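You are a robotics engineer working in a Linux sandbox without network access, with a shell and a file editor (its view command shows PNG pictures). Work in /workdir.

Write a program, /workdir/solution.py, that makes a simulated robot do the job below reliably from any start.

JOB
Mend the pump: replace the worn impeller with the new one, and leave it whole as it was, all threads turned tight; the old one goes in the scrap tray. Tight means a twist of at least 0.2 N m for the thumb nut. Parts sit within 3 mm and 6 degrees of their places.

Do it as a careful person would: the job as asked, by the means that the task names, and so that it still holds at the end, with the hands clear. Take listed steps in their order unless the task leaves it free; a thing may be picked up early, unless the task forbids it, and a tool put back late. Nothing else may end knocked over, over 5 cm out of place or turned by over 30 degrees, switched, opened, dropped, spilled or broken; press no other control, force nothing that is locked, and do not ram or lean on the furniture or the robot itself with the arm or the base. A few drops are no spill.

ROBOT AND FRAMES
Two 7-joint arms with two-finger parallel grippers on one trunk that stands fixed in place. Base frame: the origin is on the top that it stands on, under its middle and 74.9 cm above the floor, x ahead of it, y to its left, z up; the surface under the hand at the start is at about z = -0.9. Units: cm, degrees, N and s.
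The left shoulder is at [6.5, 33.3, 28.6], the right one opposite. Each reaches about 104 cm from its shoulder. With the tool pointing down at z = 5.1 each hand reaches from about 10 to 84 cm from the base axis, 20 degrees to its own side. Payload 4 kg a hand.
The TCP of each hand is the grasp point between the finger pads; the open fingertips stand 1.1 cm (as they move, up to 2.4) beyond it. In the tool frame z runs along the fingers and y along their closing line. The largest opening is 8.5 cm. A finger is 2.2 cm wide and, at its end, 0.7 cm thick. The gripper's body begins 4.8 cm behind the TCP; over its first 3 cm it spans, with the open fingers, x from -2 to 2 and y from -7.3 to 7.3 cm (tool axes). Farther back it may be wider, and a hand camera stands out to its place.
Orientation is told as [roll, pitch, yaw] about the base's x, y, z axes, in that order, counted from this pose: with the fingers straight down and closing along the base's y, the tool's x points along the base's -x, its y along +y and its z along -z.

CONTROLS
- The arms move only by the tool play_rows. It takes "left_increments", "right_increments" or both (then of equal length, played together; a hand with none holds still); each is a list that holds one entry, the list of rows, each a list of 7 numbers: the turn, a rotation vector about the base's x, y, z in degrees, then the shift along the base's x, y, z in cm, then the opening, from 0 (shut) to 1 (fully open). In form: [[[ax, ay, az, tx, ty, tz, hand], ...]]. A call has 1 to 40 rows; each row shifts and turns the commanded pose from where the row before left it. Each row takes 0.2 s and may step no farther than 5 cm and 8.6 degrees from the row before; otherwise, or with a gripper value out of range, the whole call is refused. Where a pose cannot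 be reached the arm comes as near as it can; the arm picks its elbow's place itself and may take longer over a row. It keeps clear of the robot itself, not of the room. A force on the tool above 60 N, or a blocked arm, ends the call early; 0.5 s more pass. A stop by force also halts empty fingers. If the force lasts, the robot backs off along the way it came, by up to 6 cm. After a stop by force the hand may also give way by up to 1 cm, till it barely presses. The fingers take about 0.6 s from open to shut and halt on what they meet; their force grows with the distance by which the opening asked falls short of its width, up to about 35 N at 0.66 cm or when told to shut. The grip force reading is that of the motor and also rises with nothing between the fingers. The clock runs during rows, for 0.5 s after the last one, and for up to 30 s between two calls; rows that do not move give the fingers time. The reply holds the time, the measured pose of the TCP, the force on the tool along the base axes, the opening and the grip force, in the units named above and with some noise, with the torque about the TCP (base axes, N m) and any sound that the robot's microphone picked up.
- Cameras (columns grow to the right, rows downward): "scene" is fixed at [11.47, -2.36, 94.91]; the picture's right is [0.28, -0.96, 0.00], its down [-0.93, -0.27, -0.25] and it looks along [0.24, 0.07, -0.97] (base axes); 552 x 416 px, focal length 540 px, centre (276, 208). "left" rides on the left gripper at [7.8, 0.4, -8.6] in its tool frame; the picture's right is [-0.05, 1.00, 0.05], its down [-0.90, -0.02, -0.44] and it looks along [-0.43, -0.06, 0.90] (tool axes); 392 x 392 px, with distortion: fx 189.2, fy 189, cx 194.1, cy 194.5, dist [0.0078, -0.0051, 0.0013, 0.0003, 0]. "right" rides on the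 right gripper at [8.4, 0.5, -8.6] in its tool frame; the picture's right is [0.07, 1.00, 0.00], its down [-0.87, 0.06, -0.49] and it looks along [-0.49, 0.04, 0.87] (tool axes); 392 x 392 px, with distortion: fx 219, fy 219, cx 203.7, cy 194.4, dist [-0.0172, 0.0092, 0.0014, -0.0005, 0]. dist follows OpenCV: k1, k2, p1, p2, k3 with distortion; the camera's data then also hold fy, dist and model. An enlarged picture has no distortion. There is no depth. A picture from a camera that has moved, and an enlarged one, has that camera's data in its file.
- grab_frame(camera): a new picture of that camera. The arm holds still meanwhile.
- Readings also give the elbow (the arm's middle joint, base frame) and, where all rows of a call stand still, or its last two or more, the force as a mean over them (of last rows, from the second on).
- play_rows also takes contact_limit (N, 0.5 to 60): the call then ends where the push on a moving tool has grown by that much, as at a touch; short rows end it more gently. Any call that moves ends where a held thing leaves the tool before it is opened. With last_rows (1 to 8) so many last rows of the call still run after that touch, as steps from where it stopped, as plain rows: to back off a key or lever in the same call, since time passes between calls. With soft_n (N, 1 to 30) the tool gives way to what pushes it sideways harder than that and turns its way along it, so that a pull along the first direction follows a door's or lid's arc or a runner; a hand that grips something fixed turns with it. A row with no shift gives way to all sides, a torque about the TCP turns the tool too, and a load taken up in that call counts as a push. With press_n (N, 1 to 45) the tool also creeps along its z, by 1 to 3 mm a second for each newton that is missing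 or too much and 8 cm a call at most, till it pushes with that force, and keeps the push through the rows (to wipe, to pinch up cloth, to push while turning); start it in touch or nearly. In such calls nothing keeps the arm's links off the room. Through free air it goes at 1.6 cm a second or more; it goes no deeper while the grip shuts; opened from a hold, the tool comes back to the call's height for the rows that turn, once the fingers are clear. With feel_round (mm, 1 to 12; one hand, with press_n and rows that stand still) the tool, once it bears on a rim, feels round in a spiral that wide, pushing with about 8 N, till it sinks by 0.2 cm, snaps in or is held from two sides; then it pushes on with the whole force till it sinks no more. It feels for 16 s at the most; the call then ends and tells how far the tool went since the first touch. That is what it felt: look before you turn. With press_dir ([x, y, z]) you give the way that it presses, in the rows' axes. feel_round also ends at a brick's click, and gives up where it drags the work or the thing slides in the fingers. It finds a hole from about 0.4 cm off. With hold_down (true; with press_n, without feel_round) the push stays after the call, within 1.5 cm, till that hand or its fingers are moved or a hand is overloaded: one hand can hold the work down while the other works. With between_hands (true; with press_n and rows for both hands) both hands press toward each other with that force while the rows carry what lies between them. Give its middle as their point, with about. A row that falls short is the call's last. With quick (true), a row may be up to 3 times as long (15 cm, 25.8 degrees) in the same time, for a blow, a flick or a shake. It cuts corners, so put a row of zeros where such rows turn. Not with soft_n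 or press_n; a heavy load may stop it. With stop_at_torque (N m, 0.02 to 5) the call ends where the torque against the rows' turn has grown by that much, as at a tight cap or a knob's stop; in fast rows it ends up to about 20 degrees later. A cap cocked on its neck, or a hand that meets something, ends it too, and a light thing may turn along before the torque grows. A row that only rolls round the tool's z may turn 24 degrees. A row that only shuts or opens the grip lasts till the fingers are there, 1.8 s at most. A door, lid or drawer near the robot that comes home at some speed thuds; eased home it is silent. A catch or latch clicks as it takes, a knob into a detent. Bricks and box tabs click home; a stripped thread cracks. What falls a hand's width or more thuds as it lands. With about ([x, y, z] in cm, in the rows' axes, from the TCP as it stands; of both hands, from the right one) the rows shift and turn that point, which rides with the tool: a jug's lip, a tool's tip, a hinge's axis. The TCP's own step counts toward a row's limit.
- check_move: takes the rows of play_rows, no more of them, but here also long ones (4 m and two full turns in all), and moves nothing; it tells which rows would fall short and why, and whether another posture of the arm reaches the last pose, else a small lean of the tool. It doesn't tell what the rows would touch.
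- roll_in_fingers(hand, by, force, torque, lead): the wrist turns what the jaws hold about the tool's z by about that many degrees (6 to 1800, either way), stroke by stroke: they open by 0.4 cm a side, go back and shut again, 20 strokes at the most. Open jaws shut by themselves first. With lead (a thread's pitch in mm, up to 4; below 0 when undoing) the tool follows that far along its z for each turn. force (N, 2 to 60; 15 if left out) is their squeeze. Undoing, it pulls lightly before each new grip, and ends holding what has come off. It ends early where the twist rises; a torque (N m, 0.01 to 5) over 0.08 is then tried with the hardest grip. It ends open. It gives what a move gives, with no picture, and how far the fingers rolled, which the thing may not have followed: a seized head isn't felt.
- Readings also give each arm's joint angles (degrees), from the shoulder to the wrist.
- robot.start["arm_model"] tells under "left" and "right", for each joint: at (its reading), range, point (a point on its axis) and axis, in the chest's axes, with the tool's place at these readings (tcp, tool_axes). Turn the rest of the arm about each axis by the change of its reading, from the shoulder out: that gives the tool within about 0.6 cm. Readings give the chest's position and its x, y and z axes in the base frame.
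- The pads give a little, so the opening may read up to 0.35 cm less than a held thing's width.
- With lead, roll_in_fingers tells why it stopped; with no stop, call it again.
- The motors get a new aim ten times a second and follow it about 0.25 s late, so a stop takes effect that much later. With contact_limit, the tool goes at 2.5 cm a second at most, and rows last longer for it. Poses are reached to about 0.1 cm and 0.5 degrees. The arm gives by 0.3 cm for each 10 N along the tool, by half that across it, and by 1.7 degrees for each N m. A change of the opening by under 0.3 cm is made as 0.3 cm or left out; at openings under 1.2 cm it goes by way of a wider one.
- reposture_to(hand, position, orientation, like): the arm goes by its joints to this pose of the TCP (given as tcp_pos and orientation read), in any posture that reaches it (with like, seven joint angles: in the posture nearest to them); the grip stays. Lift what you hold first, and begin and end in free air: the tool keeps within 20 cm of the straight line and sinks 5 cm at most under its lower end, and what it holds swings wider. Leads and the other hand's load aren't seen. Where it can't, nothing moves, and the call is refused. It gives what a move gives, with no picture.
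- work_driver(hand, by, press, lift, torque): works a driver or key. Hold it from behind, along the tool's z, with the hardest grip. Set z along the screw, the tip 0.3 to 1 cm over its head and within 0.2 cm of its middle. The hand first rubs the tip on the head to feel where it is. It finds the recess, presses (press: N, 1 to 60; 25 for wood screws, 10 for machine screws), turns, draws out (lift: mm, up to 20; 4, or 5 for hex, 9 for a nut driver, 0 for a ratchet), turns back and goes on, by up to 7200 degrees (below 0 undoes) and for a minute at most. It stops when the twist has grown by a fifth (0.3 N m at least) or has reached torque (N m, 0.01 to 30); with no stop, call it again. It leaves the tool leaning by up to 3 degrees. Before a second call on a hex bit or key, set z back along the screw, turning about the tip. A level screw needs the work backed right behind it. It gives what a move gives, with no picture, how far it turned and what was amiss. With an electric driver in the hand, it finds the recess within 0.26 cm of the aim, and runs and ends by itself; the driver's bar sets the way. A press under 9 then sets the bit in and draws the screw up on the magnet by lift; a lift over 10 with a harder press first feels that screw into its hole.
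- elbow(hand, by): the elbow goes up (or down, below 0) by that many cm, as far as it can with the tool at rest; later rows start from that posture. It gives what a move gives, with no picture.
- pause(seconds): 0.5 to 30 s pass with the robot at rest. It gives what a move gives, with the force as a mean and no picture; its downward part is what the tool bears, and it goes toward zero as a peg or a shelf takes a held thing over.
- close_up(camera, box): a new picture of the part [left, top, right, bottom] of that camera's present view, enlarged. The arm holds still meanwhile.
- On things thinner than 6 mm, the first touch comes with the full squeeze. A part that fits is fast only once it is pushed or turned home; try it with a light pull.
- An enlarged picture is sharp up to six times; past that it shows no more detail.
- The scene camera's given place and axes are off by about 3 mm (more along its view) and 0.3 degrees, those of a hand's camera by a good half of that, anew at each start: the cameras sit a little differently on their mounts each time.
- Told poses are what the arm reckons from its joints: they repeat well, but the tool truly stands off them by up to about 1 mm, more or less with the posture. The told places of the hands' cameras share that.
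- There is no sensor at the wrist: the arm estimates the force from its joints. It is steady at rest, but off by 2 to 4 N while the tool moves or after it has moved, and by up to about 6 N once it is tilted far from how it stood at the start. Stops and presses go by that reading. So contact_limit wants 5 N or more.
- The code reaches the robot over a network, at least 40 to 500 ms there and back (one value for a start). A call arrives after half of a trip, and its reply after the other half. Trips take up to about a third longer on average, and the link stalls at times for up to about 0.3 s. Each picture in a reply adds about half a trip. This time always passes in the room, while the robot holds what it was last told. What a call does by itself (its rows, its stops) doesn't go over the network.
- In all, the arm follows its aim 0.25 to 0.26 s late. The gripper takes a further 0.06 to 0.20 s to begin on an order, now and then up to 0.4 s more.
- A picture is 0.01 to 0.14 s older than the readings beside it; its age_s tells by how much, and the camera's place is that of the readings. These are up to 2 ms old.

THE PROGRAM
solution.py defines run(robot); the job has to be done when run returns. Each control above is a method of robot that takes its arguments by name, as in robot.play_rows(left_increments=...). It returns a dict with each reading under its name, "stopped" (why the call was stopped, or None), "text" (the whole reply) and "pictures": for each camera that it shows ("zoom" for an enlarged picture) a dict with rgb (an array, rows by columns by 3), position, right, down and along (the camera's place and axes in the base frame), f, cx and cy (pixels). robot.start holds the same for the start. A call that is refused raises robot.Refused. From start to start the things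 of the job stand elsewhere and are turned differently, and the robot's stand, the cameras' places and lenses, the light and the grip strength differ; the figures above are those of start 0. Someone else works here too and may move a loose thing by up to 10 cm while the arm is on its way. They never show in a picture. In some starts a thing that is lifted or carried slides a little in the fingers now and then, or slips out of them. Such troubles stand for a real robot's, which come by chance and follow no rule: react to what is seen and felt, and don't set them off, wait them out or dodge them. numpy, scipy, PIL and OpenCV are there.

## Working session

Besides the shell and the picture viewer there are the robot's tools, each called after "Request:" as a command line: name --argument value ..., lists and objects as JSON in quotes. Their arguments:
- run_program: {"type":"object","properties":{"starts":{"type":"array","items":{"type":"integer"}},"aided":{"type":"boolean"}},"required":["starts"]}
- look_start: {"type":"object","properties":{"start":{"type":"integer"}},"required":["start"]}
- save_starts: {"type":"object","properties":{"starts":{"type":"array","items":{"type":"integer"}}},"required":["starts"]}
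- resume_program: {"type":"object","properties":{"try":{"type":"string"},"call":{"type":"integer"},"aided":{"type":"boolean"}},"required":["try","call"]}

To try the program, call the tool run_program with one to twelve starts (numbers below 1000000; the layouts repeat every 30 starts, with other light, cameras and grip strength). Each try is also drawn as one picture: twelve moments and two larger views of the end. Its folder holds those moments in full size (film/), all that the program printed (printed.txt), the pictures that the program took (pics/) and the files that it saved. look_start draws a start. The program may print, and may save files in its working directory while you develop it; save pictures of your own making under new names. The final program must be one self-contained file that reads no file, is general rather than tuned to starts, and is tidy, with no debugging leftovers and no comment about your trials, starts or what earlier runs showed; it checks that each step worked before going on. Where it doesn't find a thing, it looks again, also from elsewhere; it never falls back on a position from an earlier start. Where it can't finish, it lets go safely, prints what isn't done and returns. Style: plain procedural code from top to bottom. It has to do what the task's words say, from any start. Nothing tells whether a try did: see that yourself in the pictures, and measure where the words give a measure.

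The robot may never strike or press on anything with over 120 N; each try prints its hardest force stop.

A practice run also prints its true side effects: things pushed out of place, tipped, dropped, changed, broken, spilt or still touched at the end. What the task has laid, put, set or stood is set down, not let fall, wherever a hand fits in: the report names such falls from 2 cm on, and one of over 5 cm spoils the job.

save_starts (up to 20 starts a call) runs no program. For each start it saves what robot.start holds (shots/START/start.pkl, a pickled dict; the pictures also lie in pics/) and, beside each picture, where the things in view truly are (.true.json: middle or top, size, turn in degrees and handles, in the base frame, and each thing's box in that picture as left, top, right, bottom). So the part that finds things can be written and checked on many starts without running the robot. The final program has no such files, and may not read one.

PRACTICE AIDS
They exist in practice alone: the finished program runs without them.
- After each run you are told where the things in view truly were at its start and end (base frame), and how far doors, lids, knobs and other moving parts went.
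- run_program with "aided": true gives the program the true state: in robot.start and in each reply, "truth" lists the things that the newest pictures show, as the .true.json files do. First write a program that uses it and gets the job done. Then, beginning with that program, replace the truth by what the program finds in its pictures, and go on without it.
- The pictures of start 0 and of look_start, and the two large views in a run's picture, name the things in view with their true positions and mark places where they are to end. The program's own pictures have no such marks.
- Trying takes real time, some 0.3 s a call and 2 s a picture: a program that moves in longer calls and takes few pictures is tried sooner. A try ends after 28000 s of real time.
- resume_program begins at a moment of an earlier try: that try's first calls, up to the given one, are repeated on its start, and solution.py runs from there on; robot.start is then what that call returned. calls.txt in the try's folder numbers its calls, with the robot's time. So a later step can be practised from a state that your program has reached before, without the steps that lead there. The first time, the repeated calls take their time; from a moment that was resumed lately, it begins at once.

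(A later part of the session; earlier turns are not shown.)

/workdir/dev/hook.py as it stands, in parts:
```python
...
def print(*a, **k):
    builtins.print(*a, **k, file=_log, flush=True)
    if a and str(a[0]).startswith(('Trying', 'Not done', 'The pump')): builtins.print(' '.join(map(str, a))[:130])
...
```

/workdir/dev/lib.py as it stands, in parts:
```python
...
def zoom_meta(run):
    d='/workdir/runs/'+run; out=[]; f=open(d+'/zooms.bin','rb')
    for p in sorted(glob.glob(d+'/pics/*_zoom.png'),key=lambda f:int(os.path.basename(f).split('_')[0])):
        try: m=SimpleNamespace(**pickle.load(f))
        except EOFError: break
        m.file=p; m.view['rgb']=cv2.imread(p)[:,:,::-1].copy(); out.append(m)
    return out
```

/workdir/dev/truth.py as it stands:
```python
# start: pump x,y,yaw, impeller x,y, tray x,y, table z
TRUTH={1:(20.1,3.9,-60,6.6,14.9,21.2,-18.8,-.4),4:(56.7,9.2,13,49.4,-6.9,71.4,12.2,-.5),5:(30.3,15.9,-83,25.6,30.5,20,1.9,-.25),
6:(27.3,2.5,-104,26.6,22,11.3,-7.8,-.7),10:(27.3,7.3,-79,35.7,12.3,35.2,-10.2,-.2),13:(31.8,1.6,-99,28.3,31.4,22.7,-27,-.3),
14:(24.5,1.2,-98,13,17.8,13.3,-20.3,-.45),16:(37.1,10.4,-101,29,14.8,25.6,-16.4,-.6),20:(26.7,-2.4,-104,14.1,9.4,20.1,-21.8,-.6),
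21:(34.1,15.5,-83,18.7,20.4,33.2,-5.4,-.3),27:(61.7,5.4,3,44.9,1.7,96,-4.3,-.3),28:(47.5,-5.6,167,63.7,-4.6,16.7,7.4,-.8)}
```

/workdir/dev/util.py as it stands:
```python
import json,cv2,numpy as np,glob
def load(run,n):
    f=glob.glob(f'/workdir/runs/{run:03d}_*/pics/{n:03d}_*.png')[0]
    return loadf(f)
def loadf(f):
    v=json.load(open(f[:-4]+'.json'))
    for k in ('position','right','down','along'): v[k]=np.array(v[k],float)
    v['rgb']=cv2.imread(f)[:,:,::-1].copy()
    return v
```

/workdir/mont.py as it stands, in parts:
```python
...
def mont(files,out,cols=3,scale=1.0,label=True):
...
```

```bash
cd /workdir && cat runs/029_start80/log.txt | cut -c1-900; echo ------; cat runs/029_start86/log.txt | cut -c1-900
```

```text
cal left [26.617 -2.385  9.677 -0.115  0.156  0.996] [0.035] [0.1 0.  0.2 0.1] 0.79
cal [-0.115  0.156  0.353] [0. 0. 0.] [26.617 -2.385 -0.564] 1.1365 -104.0
cal right [26.617 -2.482  9.075  0.103 -0.06   1.001] [0.071] [ 0.1 -0.1 -0.1  0.1] 0.75
cal [ 0.103 -0.06  -0.31 ] [-0.    0.1  -0.07] [26.617 -2.385 -0.574] 1.1379 -104.0

first nut > table right (5.06) 0.00 t 82; look pump (-0.04 0.04) 0.80; .03 .05 .06 .04 .16 0.08 .05 .06 .03 .08 .04 .04 .02 .03 .04 .03 .02 .26 learn (0.02 -0.05 -0.00) 1.00 0.94; hold (-0.02 -0.03 0.00) 0.98 | (0.01 -0.04 -0.04) 0.13 0.98 ; rests -0.05; look table (-0.02 0.04) 0.97; 
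second nut > table left (6.06) 0.00 t 239; look pump (0.04 0.06) 0.87; .02 .03 0.08 .04 .02 .03 .04 .11 .03 .05 .06 .10 .04 .04 .30 learn (-0.17 0.02 0.01) 1.01 1.03; hold (-0.02 0.00 -0.00) 1.07 | (-0.03 -0.01 0.00) 0.45 1.07 ; rests -0.15; look table (0.11 0.06) 1.01; 
cover > table left (5.08) 0.00 t 384; look pump (0.02 0.02) 0.80; learn (0.01 -0.01 -0.00) 1.00 0.70; hold (-0.02 0.01 0.00) 0.85 | (-0.02 0.00 0.08) 0.54 0.87 ; rests 1.21; top 0.04; look table (0.02 -0.11) 0.93; 
ring > table left (5.00) 0.00 t 433; look pump (0.14 -0.05) 1.00; learn (0.14 0.05 -0.02) 0.99 0.95; hold (-0.19 0.10 -0.00) 0.57 | (0.00 0.01 -0.25) 0.03 1.10 SLID; rests 0.10; look table (-0.06 0.09) 1.12; 
cap > table left (5.00) 0.00 t 467; look pump (0.05 -0.02) 1.05; learn (0.01 0.01 0.00) 1.00 1.06; hold (0.04 -0.00 0.00) 0.75 | (-0.05 0.01 0.11) 0.61 0.87 SLID; rests -0.12; look table (-0.04 0.02) 1.12; 
worn impeller > tray left (5.07 1.07) 0.00 t 509; look pump (-0.01 -0.01) 0.73; learn (0.02 0.03 -0.02) 0.98 0.50; tray (20.90 -22.50) (19.90 -21.70); hold (0.02 0.00 -0.00) 0.75 | (-0.11 0.01 0.07) 1.76 0.92 SLID; rests 0.07; look lost (0.04 -0.02) 0.91; 
new impeller > pump right (5.76 0.77) 0.00 t 559; look table (-0.23 0.29) 0.96; learn (0.07 -0.03 0.00) 1.00 0.80; hold (0.00 -0.03 0.00) 0.76 | (0.04 -0.04 -0.11) 0.77 0.84 SLID; enter 3.27 of 3.58; seated 0.12  1.40; top 0.00; look pump (0.05 -0.03) 0.75; 
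cap > pump right (10.35 6.92) 0.00 t 613; look table (0.02 -0.05) 1.06; learn (0.01 -0.07 0.00) 1.00 0.75; hold (-0.00 -0.03 0.00) 0.83 | (-0.05 -0.04 0.05) 0.61 0.87 ; enter 0.09 of 0.97; seated -0.03 snap -0.50; top 0.00; look pump (0.00 0.01) 0.90; 
ring > pump left (5.38 0.44) 0.00 t 657; look table (-0.01 -0.04) 1.09; learn (0.03 0.01 -0.01) 0.99 1.13; hold (0.01 0.00 0.00) 0.99 | (0.02 0.00 -0.01) 0.01 1.00 ; enter 0.03 of 0.74; seated 0.03  -1.20; top -0.01; look pump (-0.05 0.05) 1.04; 
cover > pump left (5.02 0.02) 0.00 t 695; look table (-0.03 -0.01) 0.86; learn (0.07 0.03 -0.03) 0.99 0.87; hold (-0.00 0.02 -0.00) 0.72 | (0.05 0.01 -0.03) 0.44 0.76 ; enter 0.03 of 1.76; seated 0.03  -1.40; top 0.01; look pump (-0.01 -0.04) 0.83; 
second nut > pump left (7.29 2.99) 0.00 t 737; look table (0.02 0.01) 0.99; learn (-0.02 0.02 -0.01) 0.99 0.97; Trying to fit the second nut: the part slipped out of the fingers.
cand (40.07 27.98 -0.78) 9.30 0.82 0.54; cand (40.08 27.98 -0.78) 9.42 0.82 0.54; cand (39.59 28.36 -0.80) 13.35 0.76 0.56; cand (40.07 27.98 -0.78) 9.30 0.82 0.54; cand (40.08 27.98 -0.78) 9.51 0.82 0.54; cand (39.61 28.38 -0.81) 13.39 0.75 0.55; 
tile (36.04 22.28 0.43) 0.82; cand (39.85 28.06 -1.09) 0.39 0.65 0.65; cand (39.86 28.06 1.04) 179.44 0.78 0.52; 
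found astray (39.86 28.06 1.04) 179.44 0.78; 
second nut > table left (17.52) 128.00 t 779; look astray (-0.02 -0.04) 0.76; learn (-0.02 0.07 -0.01) 1.02 0.70; hold (-0.01 0.06 -0.00) 0.68 | (0.04 0.05 -0.09) 11.58 0.77 SLID; rests -0.08; cand (36.44 26.15 0.71) 177.37 0.27 0.62; cand (36.36 26.92 -0.62) 21.12 0.25 0.50; cand (36.39 26.95 -0.58) 21.10 0.25 0.49; cand (29.27 20.32 1.45) 96.25 0.19 0.91; cand (36.26 25.57 -0.65) 40.11 0.26 0.66; cand (36.41 26.06 -1.20) 10.28 0.30 0.61; 
tile (36.10 27.91 0.43) 0.30; cand (30.25 20.32 0.59) 85.50 0.16 1.00; cand (29.76 20.85 -0.21) 32.48 0.22 0.96; cand (29.72 21.02 -0.34) 23.03 0.22 0.96; cand (29.73 20.92 -0.31) 27.20 0.22 0.97; cand (29.41 20.94 -0.74) 12.93 0.24 0.96; cand (29.42 20.88 -0.55) 17.36 0.21 0.97; 
tile (24.10 27.91 0.43) 0.30; cand (41.09 9.88 0.76) 91.65 0.52 0.00; cand (30.95 20.18 0.19) 84.94 0.22 0.25; cand (43.91 14.29 0.86) 87.17 0.55 0.00; cand (43.92 12.53 0.51) 74.64 0.19 0.00; cand (31.07 20.58 0.95) 89.38 0.25 0.26; cand (42.25 20.46 0.73) 87.72 0.48 0.00; 
tile (36.10 15.91 0.43) 0.30; cand (43.10 39.82 0.85) 86.08 0.26 0.00; cand (42.53 37.47 0.91) 86.56 0.25 0.00; cand (39.07 37.51 1.26) 91.06 0.33 0.00; cand (42.64 40.25 1.09) 85.87 0.31 0.00; cand (41.19 41.80 1.27) 89.75 0.22 0.00; cand (34.29 44.75 0.76) 94.55 0.19 0.00; 
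tile (36.10 39.91 0.43) 0.30; cand (45.88 23.20 0.72) 82.12 0.35 0.00; cand (51.19 32.60 0.88) 87.24 0.33 0.00; cand (40.46 20.67 0.04) 109.07 0.50 0.00; cand (49.89 22.03 0.75) 89.99 0.20 0.00; cand (52.88 32.44 1.00) 96.02 0.32 0.00; cand (42.10 20.93 -0.44) 72.69 0.57 0.00; 
tile (48.10 27.91 0.43) 0.30; cand (28.10 16.55 1.34) 93.53 0.47 0.79; cand (26.09 17.81 1.06) 84.82 0.31 0.53; cand (27.90 18.87 0.66) 90.67 0.33 0.89; cand (28.09 16.51 1.33) 93.03 0.48 0.78; cand (29.51 18.33 0.37) 82.18 0.30 0.92; cand (26.45 16.53 0.99) 95.85 0.28 0.83; 
tile (24.10 15.91 0.43) 0.48; cand (21.66 42.52 0.97) 96.20 0.26 0.00; cand (27.22 35.05 1.21) 85.11 0.26 0.00; cand (30.88 38.34 0.21) 79.23 0.28 0.00; cand (25.00 42.08 0.74) 81.79 0.27 0.00; cand (15.72 37.01 1.14) 90.65 0.21 0.00; cand (21.77 34.83 0.92) 92.11 0.18 0.00; 
tile (24.10 39.91 0.43) 0.48; cand (42.12 35.66 0.56) 86.84 0.29 0.00; cand (54.22 41.99 1.02) 87.81 0.31 0.00; cand (53.80 41.08 1.43) 94.89 0.25 0.00; cand (54.96 41.51 1.02) 88.63 0.25 0.00; cand (40.73 36.09 0.94) 84.74 0.15 0.00; cand (42.42 36.38 0.37) 92.88 0.27 0.00; 
tile (48.10 39.91 0.43) 0.48; cand (5.72 29.73 0.75) 87.27 0.34 0.00; cand (4.95 28.28 1.71) 89.88 0.53 0.00; cand (7.76 35.15 0.86) 92.01 0.33 0.00; cand (9.16 36.38 1.19) 100.32 0.23 0.00; cand (4.15 27.83 0.72) 68.62 0.34 0.00; cand (4.68 30.41 0.36) 95.60 0.39 0.00; 
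tile (12.10 27.91 0.43) 0.48; cand (31.75 2.91 0.90) 90.80 0.35 0.00; cand (40.49 -2.93 1.00) 91.33 0.47 0.00; cand (32.20 3.46 0.45) 88.24 0.34 0.00; cand (42.12 6.57 1.14) 85.19 0.37 0.00; cand (31.38 -1.56 0.58) 78.43 0.30 0.00; cand (31.00 -0.74 0.05) 81.03 0.29 0.00; 
tile (36.10 3.91 0.43) 0.48; cand (27.31 16.56 1.25) 85.18 0.28 0.00; cand (25.29 17.17 1.97) 95.43 0.33 0.00; Trying to fit the second nut: the second nut isn't recognised from near.
cand (27.51 19.41 0.65) 83.10 0.39 0.87; cand (29.09 18.71 0.83) 98.86 0.17 0.81; cand (28.93 17.49 1.22) 100.93 0.27 0.83; cand (27.19 17.26 1.22) 80.04 0.41 0.88; cand (28.58 16.13 0.95) 97.37 0.13 0.58; cand (28.95 17.02 1.15) 101.75 0.38 0.83; 
tile (28.09 16.51 0.43) 0.41; cand (20.88 20.22 1.01) 91.48 0.30 0.00; cand (17.00 18.99 0.87) 91.92 0.30 0.00; cand (23.96 21.35 1.02) 92.59 0.23 0.00; cand (21.13 12.62 1.07) 87.00 0.28 0.00; cand (21.05 14.60 0.47) 92.87 0.14 0.00; cand (23.71 22.04 1.18) 87.55 0.29 0.00; 
tile (16.09 16.51 0.43) 0.41; cand (33.23 7.18 1.13) 85.53 0.31 0.00; cand (33.47 5.66 1.34) 103.24 0.41 0.00; cand (36.15 5.68 1.09) 91.87 0.30 0.00; cand (29.33 -0.76 1.10) 87.39 0.25 0.00; cand (31.74 -0.94 0.56) 91.22 0.21 0.00; cand (29.32 -0.77 1.14) 86.54 0.26 0.00; 
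tile (28.09 4.51 0.43) 0.41; cand (29.09 20.38 0.91) 91.31 0.31 0.83; cand (27.60 21.25 0.52) 90.03 0.32 0.88; cand (32.12 20.12 0.98) 95.89 0.60 0.18; cand (28.95 20.77 0.57) 82.39 0.19 0.80; cand (29.09 20.38 0.93) 92.26 0.25 0.84; cand (28.57 22.41 0.74) 90.57 0.30 0.87; 
tile (28.09 28.51 0.43) 0.41; cand (33.44 17.37 1.09) 87.10 0.47 0.01; cand (43.74 14.23 0.70) 98.40 0.15 0.00; cand (43.56 12.60 1.07) 69.35 0.19 0.00; cand (33.18 16.60 0.84) 84.54 0.32 0.02; cand (31.77 17.16 1.13) 104.71 0.22 0.02; cand (31.06 17.85 0.96) 96.08 0.33 0.10; 
tile (40.09 16.51 0.43) 0.41; cand (29.22 -2.28 9.53) 93.84 0.35 0.00; cand (29.74 -2.31 8.55) 90.33 0.55 0.00; cand (26.36 -1.31 11.05) 105.91 0.36 0.00; cand (26.96 -1.89 13.77) 27.59 0.50 0.00; cand (26.52 -2.00 13.92) 14.59 0.48 0.00; cand (26.61 -1.99 13.84) 22.34 0.48 0.00; 
tile (26.62 -2.38 10.80) 0.41; cand (20.42 -2.67 0.58) 81.09 0.52 0.00; cand (23.15 1.25 0.48) 102.25 0.50 0.00; cand (21.69 1.60 1.18) 104.82 0.25 0.00; cand (23.17 1.30 0.45) 102.17 0.48 0.00; cand (23.30 0.57 0.84) 103.45 0.17 0.00; cand (23.25 5.05 0.82) 91.98 0.17 0.00; 
tile (16.09 4.51 0.43) 0.41; cand (12.98 29.65 0.39) 96.04 0.24 0.00; cand (14.72 30.72 0.54) 80.74 0.24 0.00; cand (8.21 34.68 1.10) 92.34 0.21 0.00; cand (9.04 36.24 0.48) 87.49 0.39 0.00; cand (9.52 35.81 0.95) 90.75 0.31 0.00; cand (11.52 29.61 -0.51) 21.64 0.25 0.00; 
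tile (16.09 28.51 0.43) 0.41; cand (40.58 -2.47 1.26) 92.39 0.66 0.00; cand (44.48 8.88 0.65) 102.71 0.54 0.00; cand (43.31 3.39 0.64) 93.94 0.10 0.00; cand (32.80 2.54 0.69) 88.06 0.74 0.00; cand (46.09 9.30 0.34) 97.74 0.35 0.00; cand (31.95 0.49 1.16) 103.13 0.27 0.00; 
tile (40.09 4.51 0.43) 0.41; cand (36.25 27.62 0.76) 89.78 0.56 0.60; cand (36.89 26.59 0.97) 170.69 0.28 0.58; cand (35.72 26.34 -0.34) 25.18 0.30 0.65; cand (35.73 26.30 -0.33) 25.42 0.30 0.66; cand (35.72 26.26 -0.36) 27.08 0.30 0.66; cand (35.76 27.00 -0.42) 27.21 0.24 0.65; 
tile (40.09 28.51 0.43) 0.56; cand (36.24 27.60 0.84) 90.26 0.63 0.57; cand (36.25 25.29 0.87) 92.98 0.35 0.60; 
found astray (36.24 27.60 0.84) 90.26 0.63; 
second nut > table left (17.46) 128.00 t 1024; look astray (0.01 -0.09) 0.65; learn (-0.02 -0.02 -0.02) 1.03 0.71; hold (-0.03 0.01 0.00) 0.71 | (-0.02 0.01 -0.04) 11.27 0.77 SLID; rests -0.09; cand (36.61 26.50 1.09) 175.59 0.27 0.65; cand (36.61 26.18 -0.52) 9.99 0.30 0.62; cand (36.34 25.87 -0.20) 34.00 0.27 0.59; cand (36.38 27.02 -0.40) 22.81 0.28 0.62; cand (36.49 25.57 -0.04) 46.91 0.31 0.55; cand (36.36 26.68 -0.49) 12.98 0.26 0.63; 
tile (36.09 27.87 0.43) 0.31; cand (41.93 36.89 0.48) 87.88 0.28 0.00; cand (39.48 33.38 0.32) 81.14 0.33 0.00; cand (33.72 45.21 0.57) 100.61 0.33 0.00; cand (35.41 44.77 0.21) 88.75 0.31 0.00; cand (42.69 41.17 0.66) 94.46 0.15 0.00; cand (41.92 36.88 0.49) 87.82 0.27 0.00; 
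tile (36.09 39.87 0.43) 0.31; cand (27.99 21.04 0.60) 93.27 0.24 0.50; cand (29.67 20.90 0.55) 88.20 0.36 0.50; cand (29.66 20.89 0.50) 87.60 0.34 0.50; cand (28.02 21.07 0.62) 91.85 0.22 0.50; cand (29.08 21.19 0.95) 90.45 0.36 0.37; cand (27.93 21.30 -0.39) 18.85 0.13 0.50; 
tile (24.09 27.87 0.43) 0.36; cand (43.69 14.44 1.06) 90.23 0.41 0.00; cand (32.93 15.78 0.56) 91.03 0.31 0.01; cand (28.99 20.40 0.61) 90.42 0.35 0.34; cand (30.58 19.66 0.20) 88.98 0.46 0.25; cand (31.73 17.04 0.51) 89.34 0.48 0.00; cand (43.84 12.72 0.36) 67.33 0.18 0.00; 
tile (36.09 15.87 0.43) 0.36; cand (49.38 31.04 0.58) 96.09 0.45 0.00; cand (51.96 32.08 0.39) 87.50 0.47 0.00; cand (44.30 25.21 1.01) 96.20 0.70 0.00; cand (52.49 22.38 0.73) 89.30 0.32 0.00; cand (41.11 23.42 0.59) 82.52 0.30 0.00; cand (39.84 24.91 0.90) 106.41 0.30 0.00; 
tile (48.09 27.87 0.43) 0.36; cand (28.16 19.98 0.05) 78.19 0.40 0.68; cand (28.89 14.38 0.25) 86.12 0.38 0.75; cand (29.56 19.20 0.76) 102.91 0.21 0.68; cand (30.31 19.04 0.99) 93.88 0.15 0.88; cand (28.11 19.65 -0.03) 78.96 0.38 0.69; cand (29.13 15.94 0.89) 98.61 0.34 0.72; 
tile (24.09 15.87 0.43) 0.40; cand (28.49 37.60 0.55) 94.09 0.27 0.00; cand (30.91 37.69 1.37) 86.08 0.30 0.00; cand (21.56 40.48 -0.01) 37.93 0.21 0.00; cand (22.36 36.09 0.84) 85.22 0.19 0.00; cand (18.70 46.77 0.50) 93.79 0.19 0.00; cand (19.56 47.24 -0.51) 17.18 0.19 0.00; 
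tile (24.09 39.87 0.43) 0.40; cand (44.99 41.12 1.35) 94.88 0.28 0.00; cand (46.66 40.81 0.84) 88.00 0.33 0.00; cand (43.15 40.75 1.04) 96.33 0.35 0.00; cand (46.92 41.93 0.78) 86.65 0.34 0.00; cand (50.72 46.92 0.91) 103.69 0.25 0.00; cand (52.68 36.77 0.37) 81.71 0.18 0.00; 
tile (48.09 39.87 0.43) 0.40; cand (34.07 45.80 1.24) 95.34 0.31 0.00; cand (35.81 46.04 0.70) 91.46 0.28 0.00; cand (35.96 46.63 0.60) 90.48 0.28 0.00; cand (34.85 48.92 0.87) 93.85 0.34 0.00; cand (39.63 59.56 0.80) 89.40 0.22 0.00; cand (35.83 46.07 0.84) 90.52 0.28 0.00; 
tile (36.09 51.87 0.43) 0.40; cand (5.40 33.88 0.75) 91.74 0.31 0.00; cand (4.58 32.26 0.57) 89.75 0.22 0.00; cand (4.04 30.54 1.01) 88.15 0.38 0.00; cand (14.61 30.46 0.94) 91.90 0.27 0.00; cand (3.82 28.81 0.38) 81.05 0.53 0.00; cand (4.57 30.22 1.01) 101.97 0.51 0.00; 
tile (12.09 27.87 0.43) 0.40; cand (31.68 4.60 0.79) 91.88 0.28 0.00; cand (32.23 2.76 -0.00) 89.81 0.58 0.00; cand (41.01 9.72 0.71) 90.93 0.42 0.00; cand (42.32 7.67 0.72) 88.32 0.52 0.00; cand (31.30 -1.06 0.71) 79.69 0.30 0.00; cand (31.04 -0.69 0.17) 79.59 0.29 0.00; 
tile (36.09 3.87 0.43) 0.40; cand (52.82 25.60 0.72) 93.59 0.43 0.00; cand (51.77 33.29 1.07) 99.24 0.36 0.00; cand (53.34 23.90 0.84) 86.51 0.40 0.00; cand (51.85 33.42 1.24) 101.24 0.36 0.00; cand (59.43 33.67 0.54) 86.01 0.20 0.00; cand (58.42 32.95 0.82) 91.24 0.16 0.00; 
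tile (60.09 27.87 0.43) 0.40; cand (29.25 -2.32 9.53) 92.67 0.33 0.00; cand (29.74 -2.37 8.60) 90.49 0.54 0.00; cand (30.14 -2.83 10.51) 86.44 0.47 0.00; cand (26.37 -1.33 11.07) 106.53 0.38 0.00; cand (26.54 -1.98 13.91) 14.75 0.48 0.00; cand (29.05 -2.24 9.91) 96.39 0.31 0.00; 
tile (26.62 -2.38 10.80) 0.40; cand (3.74 36.91 0.46) 86.46 0.47 0.00; cand (5.33 35.55 0.86) 113.70 0.26 0.00; cand (4.57 35.47 0.91) 95.11 0.48 0.00; cand (4.18 37.11 0.12) 81.86 0.49 0.00; cand (7.15 40.04 0.31) 78.04 0.25 0.00; cand (13.47 35.56 0.35) 87.28 0.18 0.00; 
tile (12.09 39.87 0.43) 0.40; cand (25.50 49.92 0.69) 90.29 0.23 0.00; cand (23.14 47.33 0.75) 92.88 0.24 0.00; cand (25.68 49.63 0.54) 77.82 0.34 0.00; cand (23.62 55.12 0.73) 86.45 0.15 0.00; cand (19.94 58.80 -0.50) 17.79 0.18 0.00; cand (19.67 58.49 -0.54) 5.83 0.16 0.00; 
tile (24.09 51.87 0.43) 0.40; cand (48.62 52.60 0.79) 88.98 0.29 0.00; cand (45.92 44.03 0.65) 73.23 0.34 0.00; cand (48.97 53.82 0.74) 91.13 0.31 0.00; cand (50.66 53.63 0.38) 84.47 0.28 0.00; cand (51.66 45.83 1.23) 93.23 0.32 0.00; cand (56.99 58.04 0.85) 86.09 0.15 0.00; 
tile (48.09 51.87 0.43) 0.40; cand (56.70 44.63 0.60) 94.64 0.31 0.00; cand (57.89 41.85 0.50) 84.27 0.33 0.00; cand (56.14 41.87 0.44) 98.06 0.34 0.00; cand (57.11 39.12 0.36) 83.37 0.26 0.00; cand (59.32 41.17 1.44) 89.84 0.32 0.00; cand (66.45 39.17 1.09) 93.24 0.23 0.00; 
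tile (60.09 39.87 0.43) 0.40; cand (14.33 14.34 0.26) 82.95 0.34 0.00; cand (15.17 20.18 0.80) 103.08 0.28 0.00; cand (12.20 14.09 0.14) 81.47 0.29 0.00; cand (13.56 13.24 0.57) 96.34 0.19 0.00; cand (14.84 14.30 0.43) 75.38 0.23 0.00; cand (13.16 17.91 0.82) 91.11 0.20 0.00; 
tile (12.09 15.87 0.43) 0.40; cand (21.43 0.59 1.25) 102.06 0.38 0.00; cand (23.08 0.96 0.72) 82.80 0.42 0.00; cand (26.06 3.68 0.35) 101.28 0.27 0.00; cand (26.87 -0.46 1.09) 111.01 0.32 0.00; cand (21.21 -2.16 0.36) 79.52 0.31 0.00; cand (25.46 1.28 0.70) 77.88 0.31 0.00; 
tile (24.09 3.87 0.43) 0.40; cand (14.09 5.71 0.42) 85.60 0.38 0.00; cand (7.75 -0.85 0.98) 81.74 0.28 0.00; cand (5.34 -0.50 1.17) 102.19 0.31 0.00; cand (7.42 0.25 0.64) 78.29 0.27 0.00; cand (9.84 -1.77 0.53) 88.89 0.30 0.00; cand (5.35 -1.02 0.92) 92.48 0.22 0.00; 
tile (12.09 3.87 0.43) 0.40; cand (57.31 56.70 0.94) 93.61 0.34 0.00; cand (65.99 43.90 0.85) 93.54 0.26 0.00; cand (56.24 56.71 0.51) 108.14 0.35 0.00; cand (57.74 58.25 0.38) 76.48 0.39 0.00; cand (66.20 51.62 1.31) 96.28 0.22 0.00; cand (58.92 56.69 0.85) 99.54 0.18 0.00; 
tile (60.09 51.87 0.43) 0.40; cand (69.90 35.77 1.06) 97.37 0.33 0.00; cand (74.92 35.63 0.91) 86.03 0.39 0.00; cand (70.49 34.58 0.97) 91.01 0.34 0.00; cand (71.66 35.33 1.20) 98.16 0.37 0.00; cand (69.30 28.90 0.86) 97.52 0.15 0.00; cand (70.30 27.77 0.85) 98.00 0.40 0.00; 
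tile (72.09 27.87 0.43) 0.40; cand (40.89 -1.93 0.67) 87.22 0.45 0.00; cand (29.67 -8.07 0.31) 93.83 0.52 0.00; cand (42.62 -1.05 1.01) 92.72 0.50 0.00; cand (39.19 -2.90 0.78) 89.55 0.30 0.00; cand (42.18 -7.27 0.79) 97.28 0.28 0.00; cand (40.59 -3.99 0.59) 83.52 0.24 0.00; 
tile (36.09 -8.13 0.43) 0.40; cand (70.52 43.57 0.00) 94.30 0.30 0.00; cand (72.62 41.83 0.82) 90.86 0.26 0.00; cand (66.23 47.55 0.76) 83.07 0.34 0.00; cand (76.33 37.05 0.46) 100.40 0.22 0.00; cand (79.94 43.85 0.75) 88.87 0.03 0.00; cand (70.63 42.00 0.90) 96.52 0.17 0.00; 
tile (72.09 39.87 0.43) 0.40; cand (4.85 12.69 0.85) 85.60 0.50 0.00; cand (3.11 12.43 1.03) 96.48 0.44 0.00; cand (-2.75 7.45 1.18) 90.11 0.25 0.00; cand (-4.65 8.33 1.18) 102.45 0.28 0.00; cand (4.69 11.70 0.45) 82.49 0.29 0.00; cand (2.67 10.57 0.02) 35.02 0.18 0.00; 
tile (0.09 15.87 0.43) 0.40; cand (19.84 -13.98 0.68) 90.36 0.22 0.42; cand (19.01 -15.50 0.62) 87.74 0.21 0.41; cand (18.96 -15.58 0.46) 96.71 0.42 0.44; cand (20.53 -14.61 0.48) 95.42 0.12 0.34; cand (19.19 -15.55 1.24) 91.36 0.25 0.47; cand (19.37 -13.71 0.07) 87.55 0.29 0.28; 
tile (24.09 -8.13 0.43) 0.42; cand (-1.43 5.23 0.30) 86.72 0.71 0.00; cand (-1.88 2.43 0.81) 99.15 0.24 0.00; cand (-2.95 4.42 0.21) 80.23 0.45 0.00; cand (4.45 11.46 0.59) 90.20 0.39 0.00; cand (-0.82 2.10 0.19) 82.23 0.55 0.00; cand (2.52 10.85 0.75) 92.09 0.43 0.00; 
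tile (0.09 3.87 0.43) 0.42; cand (14.56 -15.54 1.14) 89.56 0.23 0.37; cand (18.77 -13.57 0.66) 84.96 0.22 0.30; cand (14.77 -16.08 0.77) 77.02 0.31 0.23; cand (18.25 -15.19 0.71) 90.69 0.18 0.41; cand (18.38 -14.77 0.40) 80.02 0.19 0.69; cand (17.44 -15.26 -0.57) 31.75 0.31 0.68; 
tile (12.09 -8.13 0.43) 0.42; cand (41.53 -21.61 0.51) 93.81 0.37 0.00; cand (40.04 -12.54 1.10) 93.47 0.58 0.00; cand (29.46 -15.43 0.62) 79.94 0.28 0.00; cand (28.25 -23.63 0.63) 103.03 0.39 0.00; cand (42.04 -15.12 0.26) 88.20 0.50 0.00; cand (27.83 -25.69 0.61) 108.40 0.36 0.00; 
tile (36.09 -20.13 0.43) 0.42; cand (19.80 -26.78 0.23) 75.26 0.37 0.98; cand (25.11 -19.39 0.95) 92.62 0.36 0.85; cand (18.16 -28.52 0.52) 76.28 0.13 0.62; cand (19.99 -26.66 0.98) 78.75 0.42 0.94; cand (19.95 -28.89 1.20) 96.47 0.26 0.76; cand (16.52 -24.47 0.01) 39.18 0.18 0.98; 
tile (24.09 -20.13 0.43) 0.42; cand (47.89 -21.87 0.83) 89.58 0.56 0.00; cand (39.62 -13.26 0.68) 108.74 0.45 0.00; cand (41.82 -13.91 0.26) 83.60 0.43 0.00; cand (42.80 -21.18 1.02) 87.53 0.52 0.00; cand (42.44 -19.31 0.96) 97.59 0.43 0.00; cand (43.06 -22.92 0.92) 94.25 0.57 0.00; 
tile (48.09 -20.13 0.43) 0.42; cand (-0.92 -13.73 1.19) 102.11 0.31 0.00; cand (-0.83 -14.74 0.56) 84.61 0.34 0.00; cand (-2.84 -4.39 0.97) 85.75 0.31 0.00; cand (0.47 -5.26 0.73) 95.80 0.61 0.00; cand (0.34 -3.73 0.54) 85.11 0.43 0.00; cand (-3.09 -6.22 0.98) 98.78 0.18 0.00; 
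tile (0.09 -8.13 0.43) 0.42; cand (15.28 -17.99 1.33) 94.92 0.55 0.62; cand (17.07 -18.29 1.12) 92.07 0.41 0.82; cand (16.55 -19.65 0.98) 93.79 0.37 0.90; cand (14.86 -19.11 1.42) 94.98 0.54 0.62; cand (16.95 -19.45 0.79) 91.83 0.18 1.00; cand (18.12 -20.41 0.58) 88.88 0.31 1.00; 
tile (12.09 -20.13 0.43) 0.55; cand (15.30 -18.07 0.54) 104.57 0.29 0.93; cand (17.36 -18.27 0.84) 97.79 0.25 0.94; Trying to fit the second nut: the second nut isn't recognised from near.
Not done: fit the second nut; fit the first nut; see the worn impeller in the tray.
------
cal left [28.61   3.731  9.014  0.228  0.064  0.989] [0.079] [0.5 0.5 0.8 0.7] 0.78
cal [0.228 0.064 0.01 ] [0. 0. 0.] [28.61   3.731 -0.463] 1.0882 -86.8
cal right [28.61   3.73   9.153  0.068  0.074  0.997] [0.055] [-0.  -0.1 -0.3  0.1] 0.81
cal [0.068 0.074 0.143] [0.   0.   0.01] [28.61   3.731 -0.443] 1.0854 -86.8

first nut > table right (5.13) 0.00 t 92; look pump (-0.03 -0.04) 0.96; .05 .05 .05 .04 .04 .03 .07 .04 .08 .09 .04 .05 .03 .03 .04 .06 .03 .03 .04 .06 .28 learn (-0.18 -0.01 0.00) 1.00 0.97; hold (-0.00 -0.01 -0.00) 0.93 | (0.10 -0.02 -0.10) 1.00 0.99 SLID; rests -0.04; look table (-0.02 0.01) 1.00; 
second nut > table right (5.19) 0.00 t 303; look pump (-0.00 -0.07) 0.81; .12 .04 .05 .07 .04 .08 0.01 .04 .04 .04 .07 .05 .06 .04 .06 .00 .03 .24 learn (-0.18 0.00 0.01) 1.01 0.95; hold (0.03 -0.01 -0.00) 0.87 | (0.05 -0.02 0.00) 0.95 0.90 ; rests -0.22; look table (-0.08 0.18) 0.98; 
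cover > table right (5.02) 0.00 t 500; look pump (-0.02 0.02) 0.83; learn (-0.04 -0.01 -0.00) 1.00 0.74; hold (0.03 -0.02 0.00) 0.84 | (0.07 -0.00 0.07) 1.10 0.88 ; rests 0.92; top 0.93; look table (0.03 -0.04) 1.08; 
cap > table right (5.00) 0.00 t 548; look pump (0.01 0.01) 1.14; learn (-0.04 0.01 -0.00) 0.99 0.95; Trying to take off the cap: the part slipped out of the fingers.
cand (22.81 5.09 0.87) 80.33 0.74 0.00; cand (22.81 5.07 0.87) 80.49 0.73 0.00; cand (20.14 -7.50 -0.44) 1.54 0.39 0.00; cand (20.08 -7.47 -0.40) 4.82 0.39 0.00; cand (24.50 5.26 0.73) 102.99 0.54 0.00; cand (20.49 -7.84 -0.29) 28.38 0.33 0.00; 
tile (18.66 0.02 0.56) 0; cand (27.68 5.24 6.77) 4.96 0.49 0.00; cand (25.54 6.55 7.12) 83.69 0.39 0.00; cand (28.11 10.66 9.23) 174.93 0.50 0.00; cand (27.96 5.41 6.93) 11.01 0.46 0.00; cand (28.55 3.74 10.22) 176.69 0.51 0.00; cand (27.67 5.23 6.79) 5.60 0.50 0.00; 
tile (28.61 3.73 10.43) 0; cand (-0.19 2.67 0.31) 89.95 0.61 0.00; cand (-0.24 1.11 0.34) 88.24 0.66 0.00; cand (11.50 5.64 0.60) 108.58 0.21 0.00; cand (1.15 5.04 0.62) 92.20 0.47 0.00; cand (1.86 3.41 -0.31) 87.60 0.54 0.00; cand (-0.45 -3.21 0.34) 83.62 0.65 0.00; 
tile (6.66 0.02 0.56) 0; cand (20.02 -6.68 -0.19) 13.35 0.30 0.00; cand (17.52 -19.20 0.30) 75.44 0.42 0.00; cand (20.27 -7.32 -0.22) 2.47 0.35 0.00; cand (23.67 -15.59 -0.40) 77.51 0.66 0.00; cand (18.88 -19.44 0.44) 96.72 0.26 0.00; cand (20.28 -7.35 -0.30) 3.27 0.34 0.00; 
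tile (18.66 -11.98 0.56) 0; cand (14.64 9.46 0.50) 97.42 0.15 0.00; cand (12.54 7.92 0.50) 3.73 0.56 0.00; cand (20.37 4.43 1.28) 92.73 0.35 0.00; cand (14.44 7.59 -0.71) 6.96 0.36 0.00; cand (14.99 8.00 -0.20) 27.16 0.39 0.00; cand (13.01 9.60 0.08) 84.99 0.45 0.00; 
tile (18.66 12.02 0.56) 0; cand (27.04 -6.02 0.49) 105.61 0.28 0.00; cand (25.91 -2.16 0.91) 93.47 0.42 0.00; cand (28.97 3.29 0.67) 86.73 0.94 0.00; cand (25.45 -0.55 0.70) 86.05 0.52 0.00; cand (28.70 -0.64 0.16) 85.21 0.22 0.00; cand (29.87 1.83 0.58) 114.01 0.17 0.00; 
tile (30.66 0.02 0.56) 0; cand (8.56 -10.18 -0.64) 88.13 0.43 0.00; cand (7.83 -13.55 0.85) 92.26 0.39 0.00; cand (7.66 -13.57 0.02) 97.43 0.26 0.00; cand (12.44 -7.09 0.77) 80.90 0.34 0.00; cand (14.05 -6.95 0.53) 104.55 0.26 0.00; cand (-0.87 -3.80 0.36) 88.41 0.32 0.00; 
tile (6.66 -11.98 0.56) 0; cand (10.07 15.35 0.08) 27.30 0.48 0.98; cand (9.95 15.16 -0.33) 13.88 0.50 1.00; cand (9.88 15.13 -0.36) 11.06 0.51 0.99; cand (10.13 15.31 -0.30) 28.47 0.50 0.99; cand (9.75 15.08 -0.35) 6.69 0.50 0.99; cand (10.15 15.31 -0.27) 29.94 0.53 0.99; 
tile (6.66 12.02 0.56) 0.53; cand (24.26 -15.63 -0.12) 70.80 0.56 0.00; cand (26.33 -17.20 0.69) 108.78 0.46 0.00; cand (24.26 -13.94 -0.18) 82.77 0.37 0.00; cand (30.32 -19.41 0.56) 102.18 0.31 0.00; cand (28.93 -19.69 1.27) 97.36 0.33 0.00; cand (25.61 -14.61 1.08) 105.21 0.15 0.00; 
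tile (30.66 -11.98 0.56) 0.53; cand (27.89 11.06 -0.25) 14.98 0.44 0.00; cand (27.92 10.68 -0.16) 22.45 0.38 0.00; cand (27.89 11.06 -0.25) 14.90 0.44 0.00; cand (33.16 12.63 0.66) 88.33 0.34 0.00; cand (28.46 10.71 -0.11) 24.01 0.37 0.00; cand (34.72 12.15 0.92) 95.95 0.38 0.00; 
tile (30.66 12.02 0.56) 0.53; cand (10.21 15.33 -0.16) 30.61 0.39 0.91; cand (9.58 15.15 0.79) 166.07 0.29 0.92; 
found astray (10.21 15.33 -0.16) 30.61 0.39; 
cap > table right (11.21) 20.00 t 725; look astray (-0.21 -0.13) 0.34; Trying to take off the cap: the cap isn't where it was.
cand (9.41 15.59 0.17) 21.12 0.38 0.94; cand (9.69 14.99 -0.26) 9.14 0.52 0.96; cand (9.69 14.98 -0.27) 9.16 0.52 0.96; cand (10.20 15.38 -0.06) 28.88 0.50 0.91; cand (10.03 15.23 -0.24) 17.81 0.50 0.93; cand (9.69 14.99 -0.26) 9.14 0.52 0.97; 
tile (10.21 15.33 0.56) 0.52; cand (4.74 11.81 -0.19) 94.34 0.45 0.00; cand (3.20 11.19 -0.55) 89.54 0.46 0.00; cand (3.15 11.84 -0.55) 90.29 0.46 0.00; cand (4.70 12.47 -0.32) 94.70 0.40 0.00; cand (1.30 10.09 -0.07) 88.10 0.35 0.00; cand (0.44 8.68 -1.09) 31.11 0.24 0.00; 
tile (-1.79 15.33 0.56) 0.52; cand (11.26 5.64 0.20) 50.48 0.42 0.00; cand (14.35 10.00 -0.04) 92.42 0.42 0.00; cand (15.17 7.63 0.54) 95.20 0.45 0.00; cand (12.26 8.37 0.69) 24.89 0.48 0.00; cand (13.54 7.83 0.37) 85.15 0.44 0.00; cand (12.54 8.04 0.45) 1.50 0.53 0.00; 
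tile (10.21 3.33 0.56) 0.52; cand (13.95 26.01 0.22) 87.45 0.27 0.00; cand (7.87 23.71 0.83) 101.37 0.19 0.00; cand (9.36 24.13 -0.00) 88.44 0.22 0.00; cand (10.32 25.37 0.09) 44.47 0.42 0.00; cand (10.90 28.52 0.12) 38.58 0.33 0.00; cand (12.32 26.19 -0.16) 90.99 0.40 0.00; 
tile (10.21 27.33 0.56) 0.52; cand (25.47 11.38 -0.24) 101.47 0.37 0.00; cand (25.44 9.84 -0.97) 79.48 0.68 0.00; cand (24.09 7.94 -0.37) 95.90 0.61 0.00; cand (19.38 15.36 0.60) 83.45 0.23 0.00; cand (15.86 11.09 0.28) 106.18 0.09 0.00; cand (14.99 9.97 0.47) 86.30 0.14 0.00; 
tile (22.21 15.33 0.56) 0.52; cand (26.81 3.96 7.11) 17.23 0.45 0.00; cand (28.60 3.75 10.04) 175.41 0.59 0.00; cand (32.01 10.64 8.62) 86.20 0.43 0.00; cand (35.15 10.86 8.10) 100.18 0.39 0.00; cand (33.53 10.72 8.80) 96.21 0.40 0.00; cand (28.58 4.09 7.94) 16.25 0.45 0.00; 
tile (28.61 3.73 10.43) 0.52; cand (22.86 6.31 0.87) 88.73 0.78 0.00; cand (14.16 6.86 0.69) 83.58 0.70 0.00; cand (22.69 10.91 0.43) 91.33 0.33 0.00; cand (28.81 -3.65 -0.30) 19.18 0.40 0.00; cand (24.74 -0.76 0.21) 89.55 0.51 0.00; cand (25.93 -2.52 0.46) 84.54 0.62 0.00; 
tile (22.21 3.33 0.56) 0.52; cand (21.51 24.35 0.20) 85.58 0.32 0.00; cand (19.98 24.11 0.24) 93.70 0.28 0.00; cand (21.25 26.21 -0.03) 81.89 0.39 0.00; cand (15.92 22.80 0.34) 91.04 0.08 0.00; cand (20.00 24.11 0.25) 92.87 0.27 0.00; cand (15.98 24.12 0.28) 68.85 0.93 0.00; 
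tile (22.21 27.33 0.56) 0.52; cand (9.86 15.13 -0.29) 10.79 0.38 0.95; cand (9.78 15.29 0.89) 171.06 0.28 0.92; 
found astray (9.86 15.13 -0.29) 10.79 0.38; 
cap > table right (7.12) 0.00 t 879; look astray (-0.22 -0.19) 0.27; Trying to take off the cap: the cap isn't where it was.
Not done: take off the cap; take off the worn impeller; fit the new impeller; fit the cap; fit the ring; fit the cover; fit the second nut; fit the first nut; see the worn impeller in the tray.
```

```bash
cd /workdir && cat > /tmp/a.py <<'E'
exec(open('/workdir/dev/lib.py').read())
for run in ('029_start80','029_start86'):
    Z=zoom_meta(run)
    print(run,[(i,int(m.t),m.who.split('/')[0][:8]) for i,m in enumerate(Z) if m.t>(735 if '80' in run else 545)][:60])
E
python3 /tmp/a.py; cat mont.py
```

```text
029_start80 [(47, 737, 'look_at'), (48, 743, 'look_at'), (49, 750, 'held_vie'), (50, 759, 'search'), (51, 763, 'search'), (52, 770, 'search'), (53, 774, 'search'), (54, 779, 'search'), (55, 788, 'look_at'), (56, 795, 'held_vie'), (57, 806, 'held_vie'), (58, 819, 'search'), (59, 822, 'search'), (60, 825, 'search'), (61, 827, 'search'), (62, 830, 'search'), (63, 842, 'search'), (64, 852, 'search'), (65, 855, 'search'), (66, 859, 'search'), (67, 863, 'search'), (68, 868, 'search'), (69, 871, 'search'), (70, 876, 'search'), (71, 879, 'search'), (72, 882, 'search'), (73, 885, 'search'), (74, 890, 'search'), (75, 894, 'search'), (76, 903, 'search'), (77, 912, 'search'), (78, 916, 'search'), (79, 920, 'search'), (80, 924, 'search'), (81, 935, 'search'), (82, 939, 'search'), (83, 944, 'search'), (84, 948, 'search'), (85, 952, 'search'), (86, 955, 'search'), (87, 959, 'search'), (88, 961, 'search'), (89, 965, 'search'), (90, 969, 'search'), (91, 973, 'search'), (92, 976, 'search'), (93, 984, 'search'),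 (94, 989, 'search'), (95, 993, 'search'), (96, 997, 'search'), (97, 1001, 'search'), (98, 1005, 'search'), (99, 1011, 'search'), (100, 1015, 'search'), (101, 1018, 'search'), (102, 1022, 'search'), (103, 1024, 'search'), (104, 1028, 'look_at'), (105, 1039, 'held_vie'), (106, 1046, 'held_vie')]
029_start86 [(19, 548, 'look_at'), (20, 552, 'look_at'), (21, 562, 'held_vie'), (22, 580, 'search'), (23, 586, 'search'), (24, 590, 'search'), (25, 594, 'search'), (26, 605, 'search'), (27, 608, 'search'), (28, 614, 'search'), (29, 619, 'search'), (30, 625, 'search'), (31, 632, 'search'), (32, 636, 'search'), (33, 640, 'search'), (34, 655, 'search'), (35, 660, 'search'), (36, 673, 'search'), (37, 678, 'search'), (38, 684, 'search'), (39, 689, 'search'), (40, 699, 'search'), (41, 705, 'search'), (42, 713, 'search'), (43, 717, 'search'), (44, 725, 'search'), (45, 731, 'look_at'), (46, 747, 'search'), (47, 753, 'search'), (48, 758, 'search'), (49, 764, 'search'), (50, 770, 'search'), (51, 775, 'search'), (52, 786, 'search'), (53, 792, 'search'), (54, 794, 'search'), (55, 798, 'search'), (56, 802, 'search'), (57, 807, 'search'), (58, 839, 'search'), (59, 845, 'search'), (60, 850, 'search'), (61, 854, 'search'), (62, 866, 'search'), (63, 871, 'search'), (64, 879, 'search'), (65, 883, 'look_at')]
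import sys,cv2,numpy as np
def mont(files,out,cols=3,scale=1.0,label=True):
    ims=[cv2.imread(f) if isinstance(f,str) else f for f in files]
    ims=[cv2.resize(i,None,fx=scale,fy=scale,interpolation=cv2.INTER_AREA if scale<1 else cv2.INTER_CUBIC) for i in ims]
    h=max(i.shape[0] for i in ims);w=max(i.shape[1] for i in ims)
    rows=(len(ims)+cols-1)//cols
    M=np.zeros((rows*h,cols*w,3),np.uint8)
    for k,i in enumerate(ims):
        i=i.copy()
        if label and isinstance(files[k],str): cv2.putText(i,files[k].split('/')[-1][:-4],(3,12),0,0.45,(0,255,255),1)
        M[k//cols*h:k//cols*h+i.shape[0],k%cols*w:k%cols*w+i.shape[1]]=i
    cv2.imwrite(out,M)
if __name__=='__main__':
    mont(sys.argv[4:],sys.argv[1],int(sys.argv[2]),float(sys.argv[3]))
```

```bash
cd /workdir && cat > /tmp/a.py <<'E'
exec(open('/workdir/dev/lib.py').read())
Z=zoom_meta('029_start80')
mont([Z[i].file for i in (50,51,52,55,56,57,58,59,99,100,101,104)],'/tmp/a.png',4,.85)
Z=zoom_meta('029_start86')
mont([Z[i].file for i in (36,37,42,43,44,45,62,65)],'/tmp/b.png',4,.85)
E
python3 /tmp/a.py
```

```text
(no output)
```

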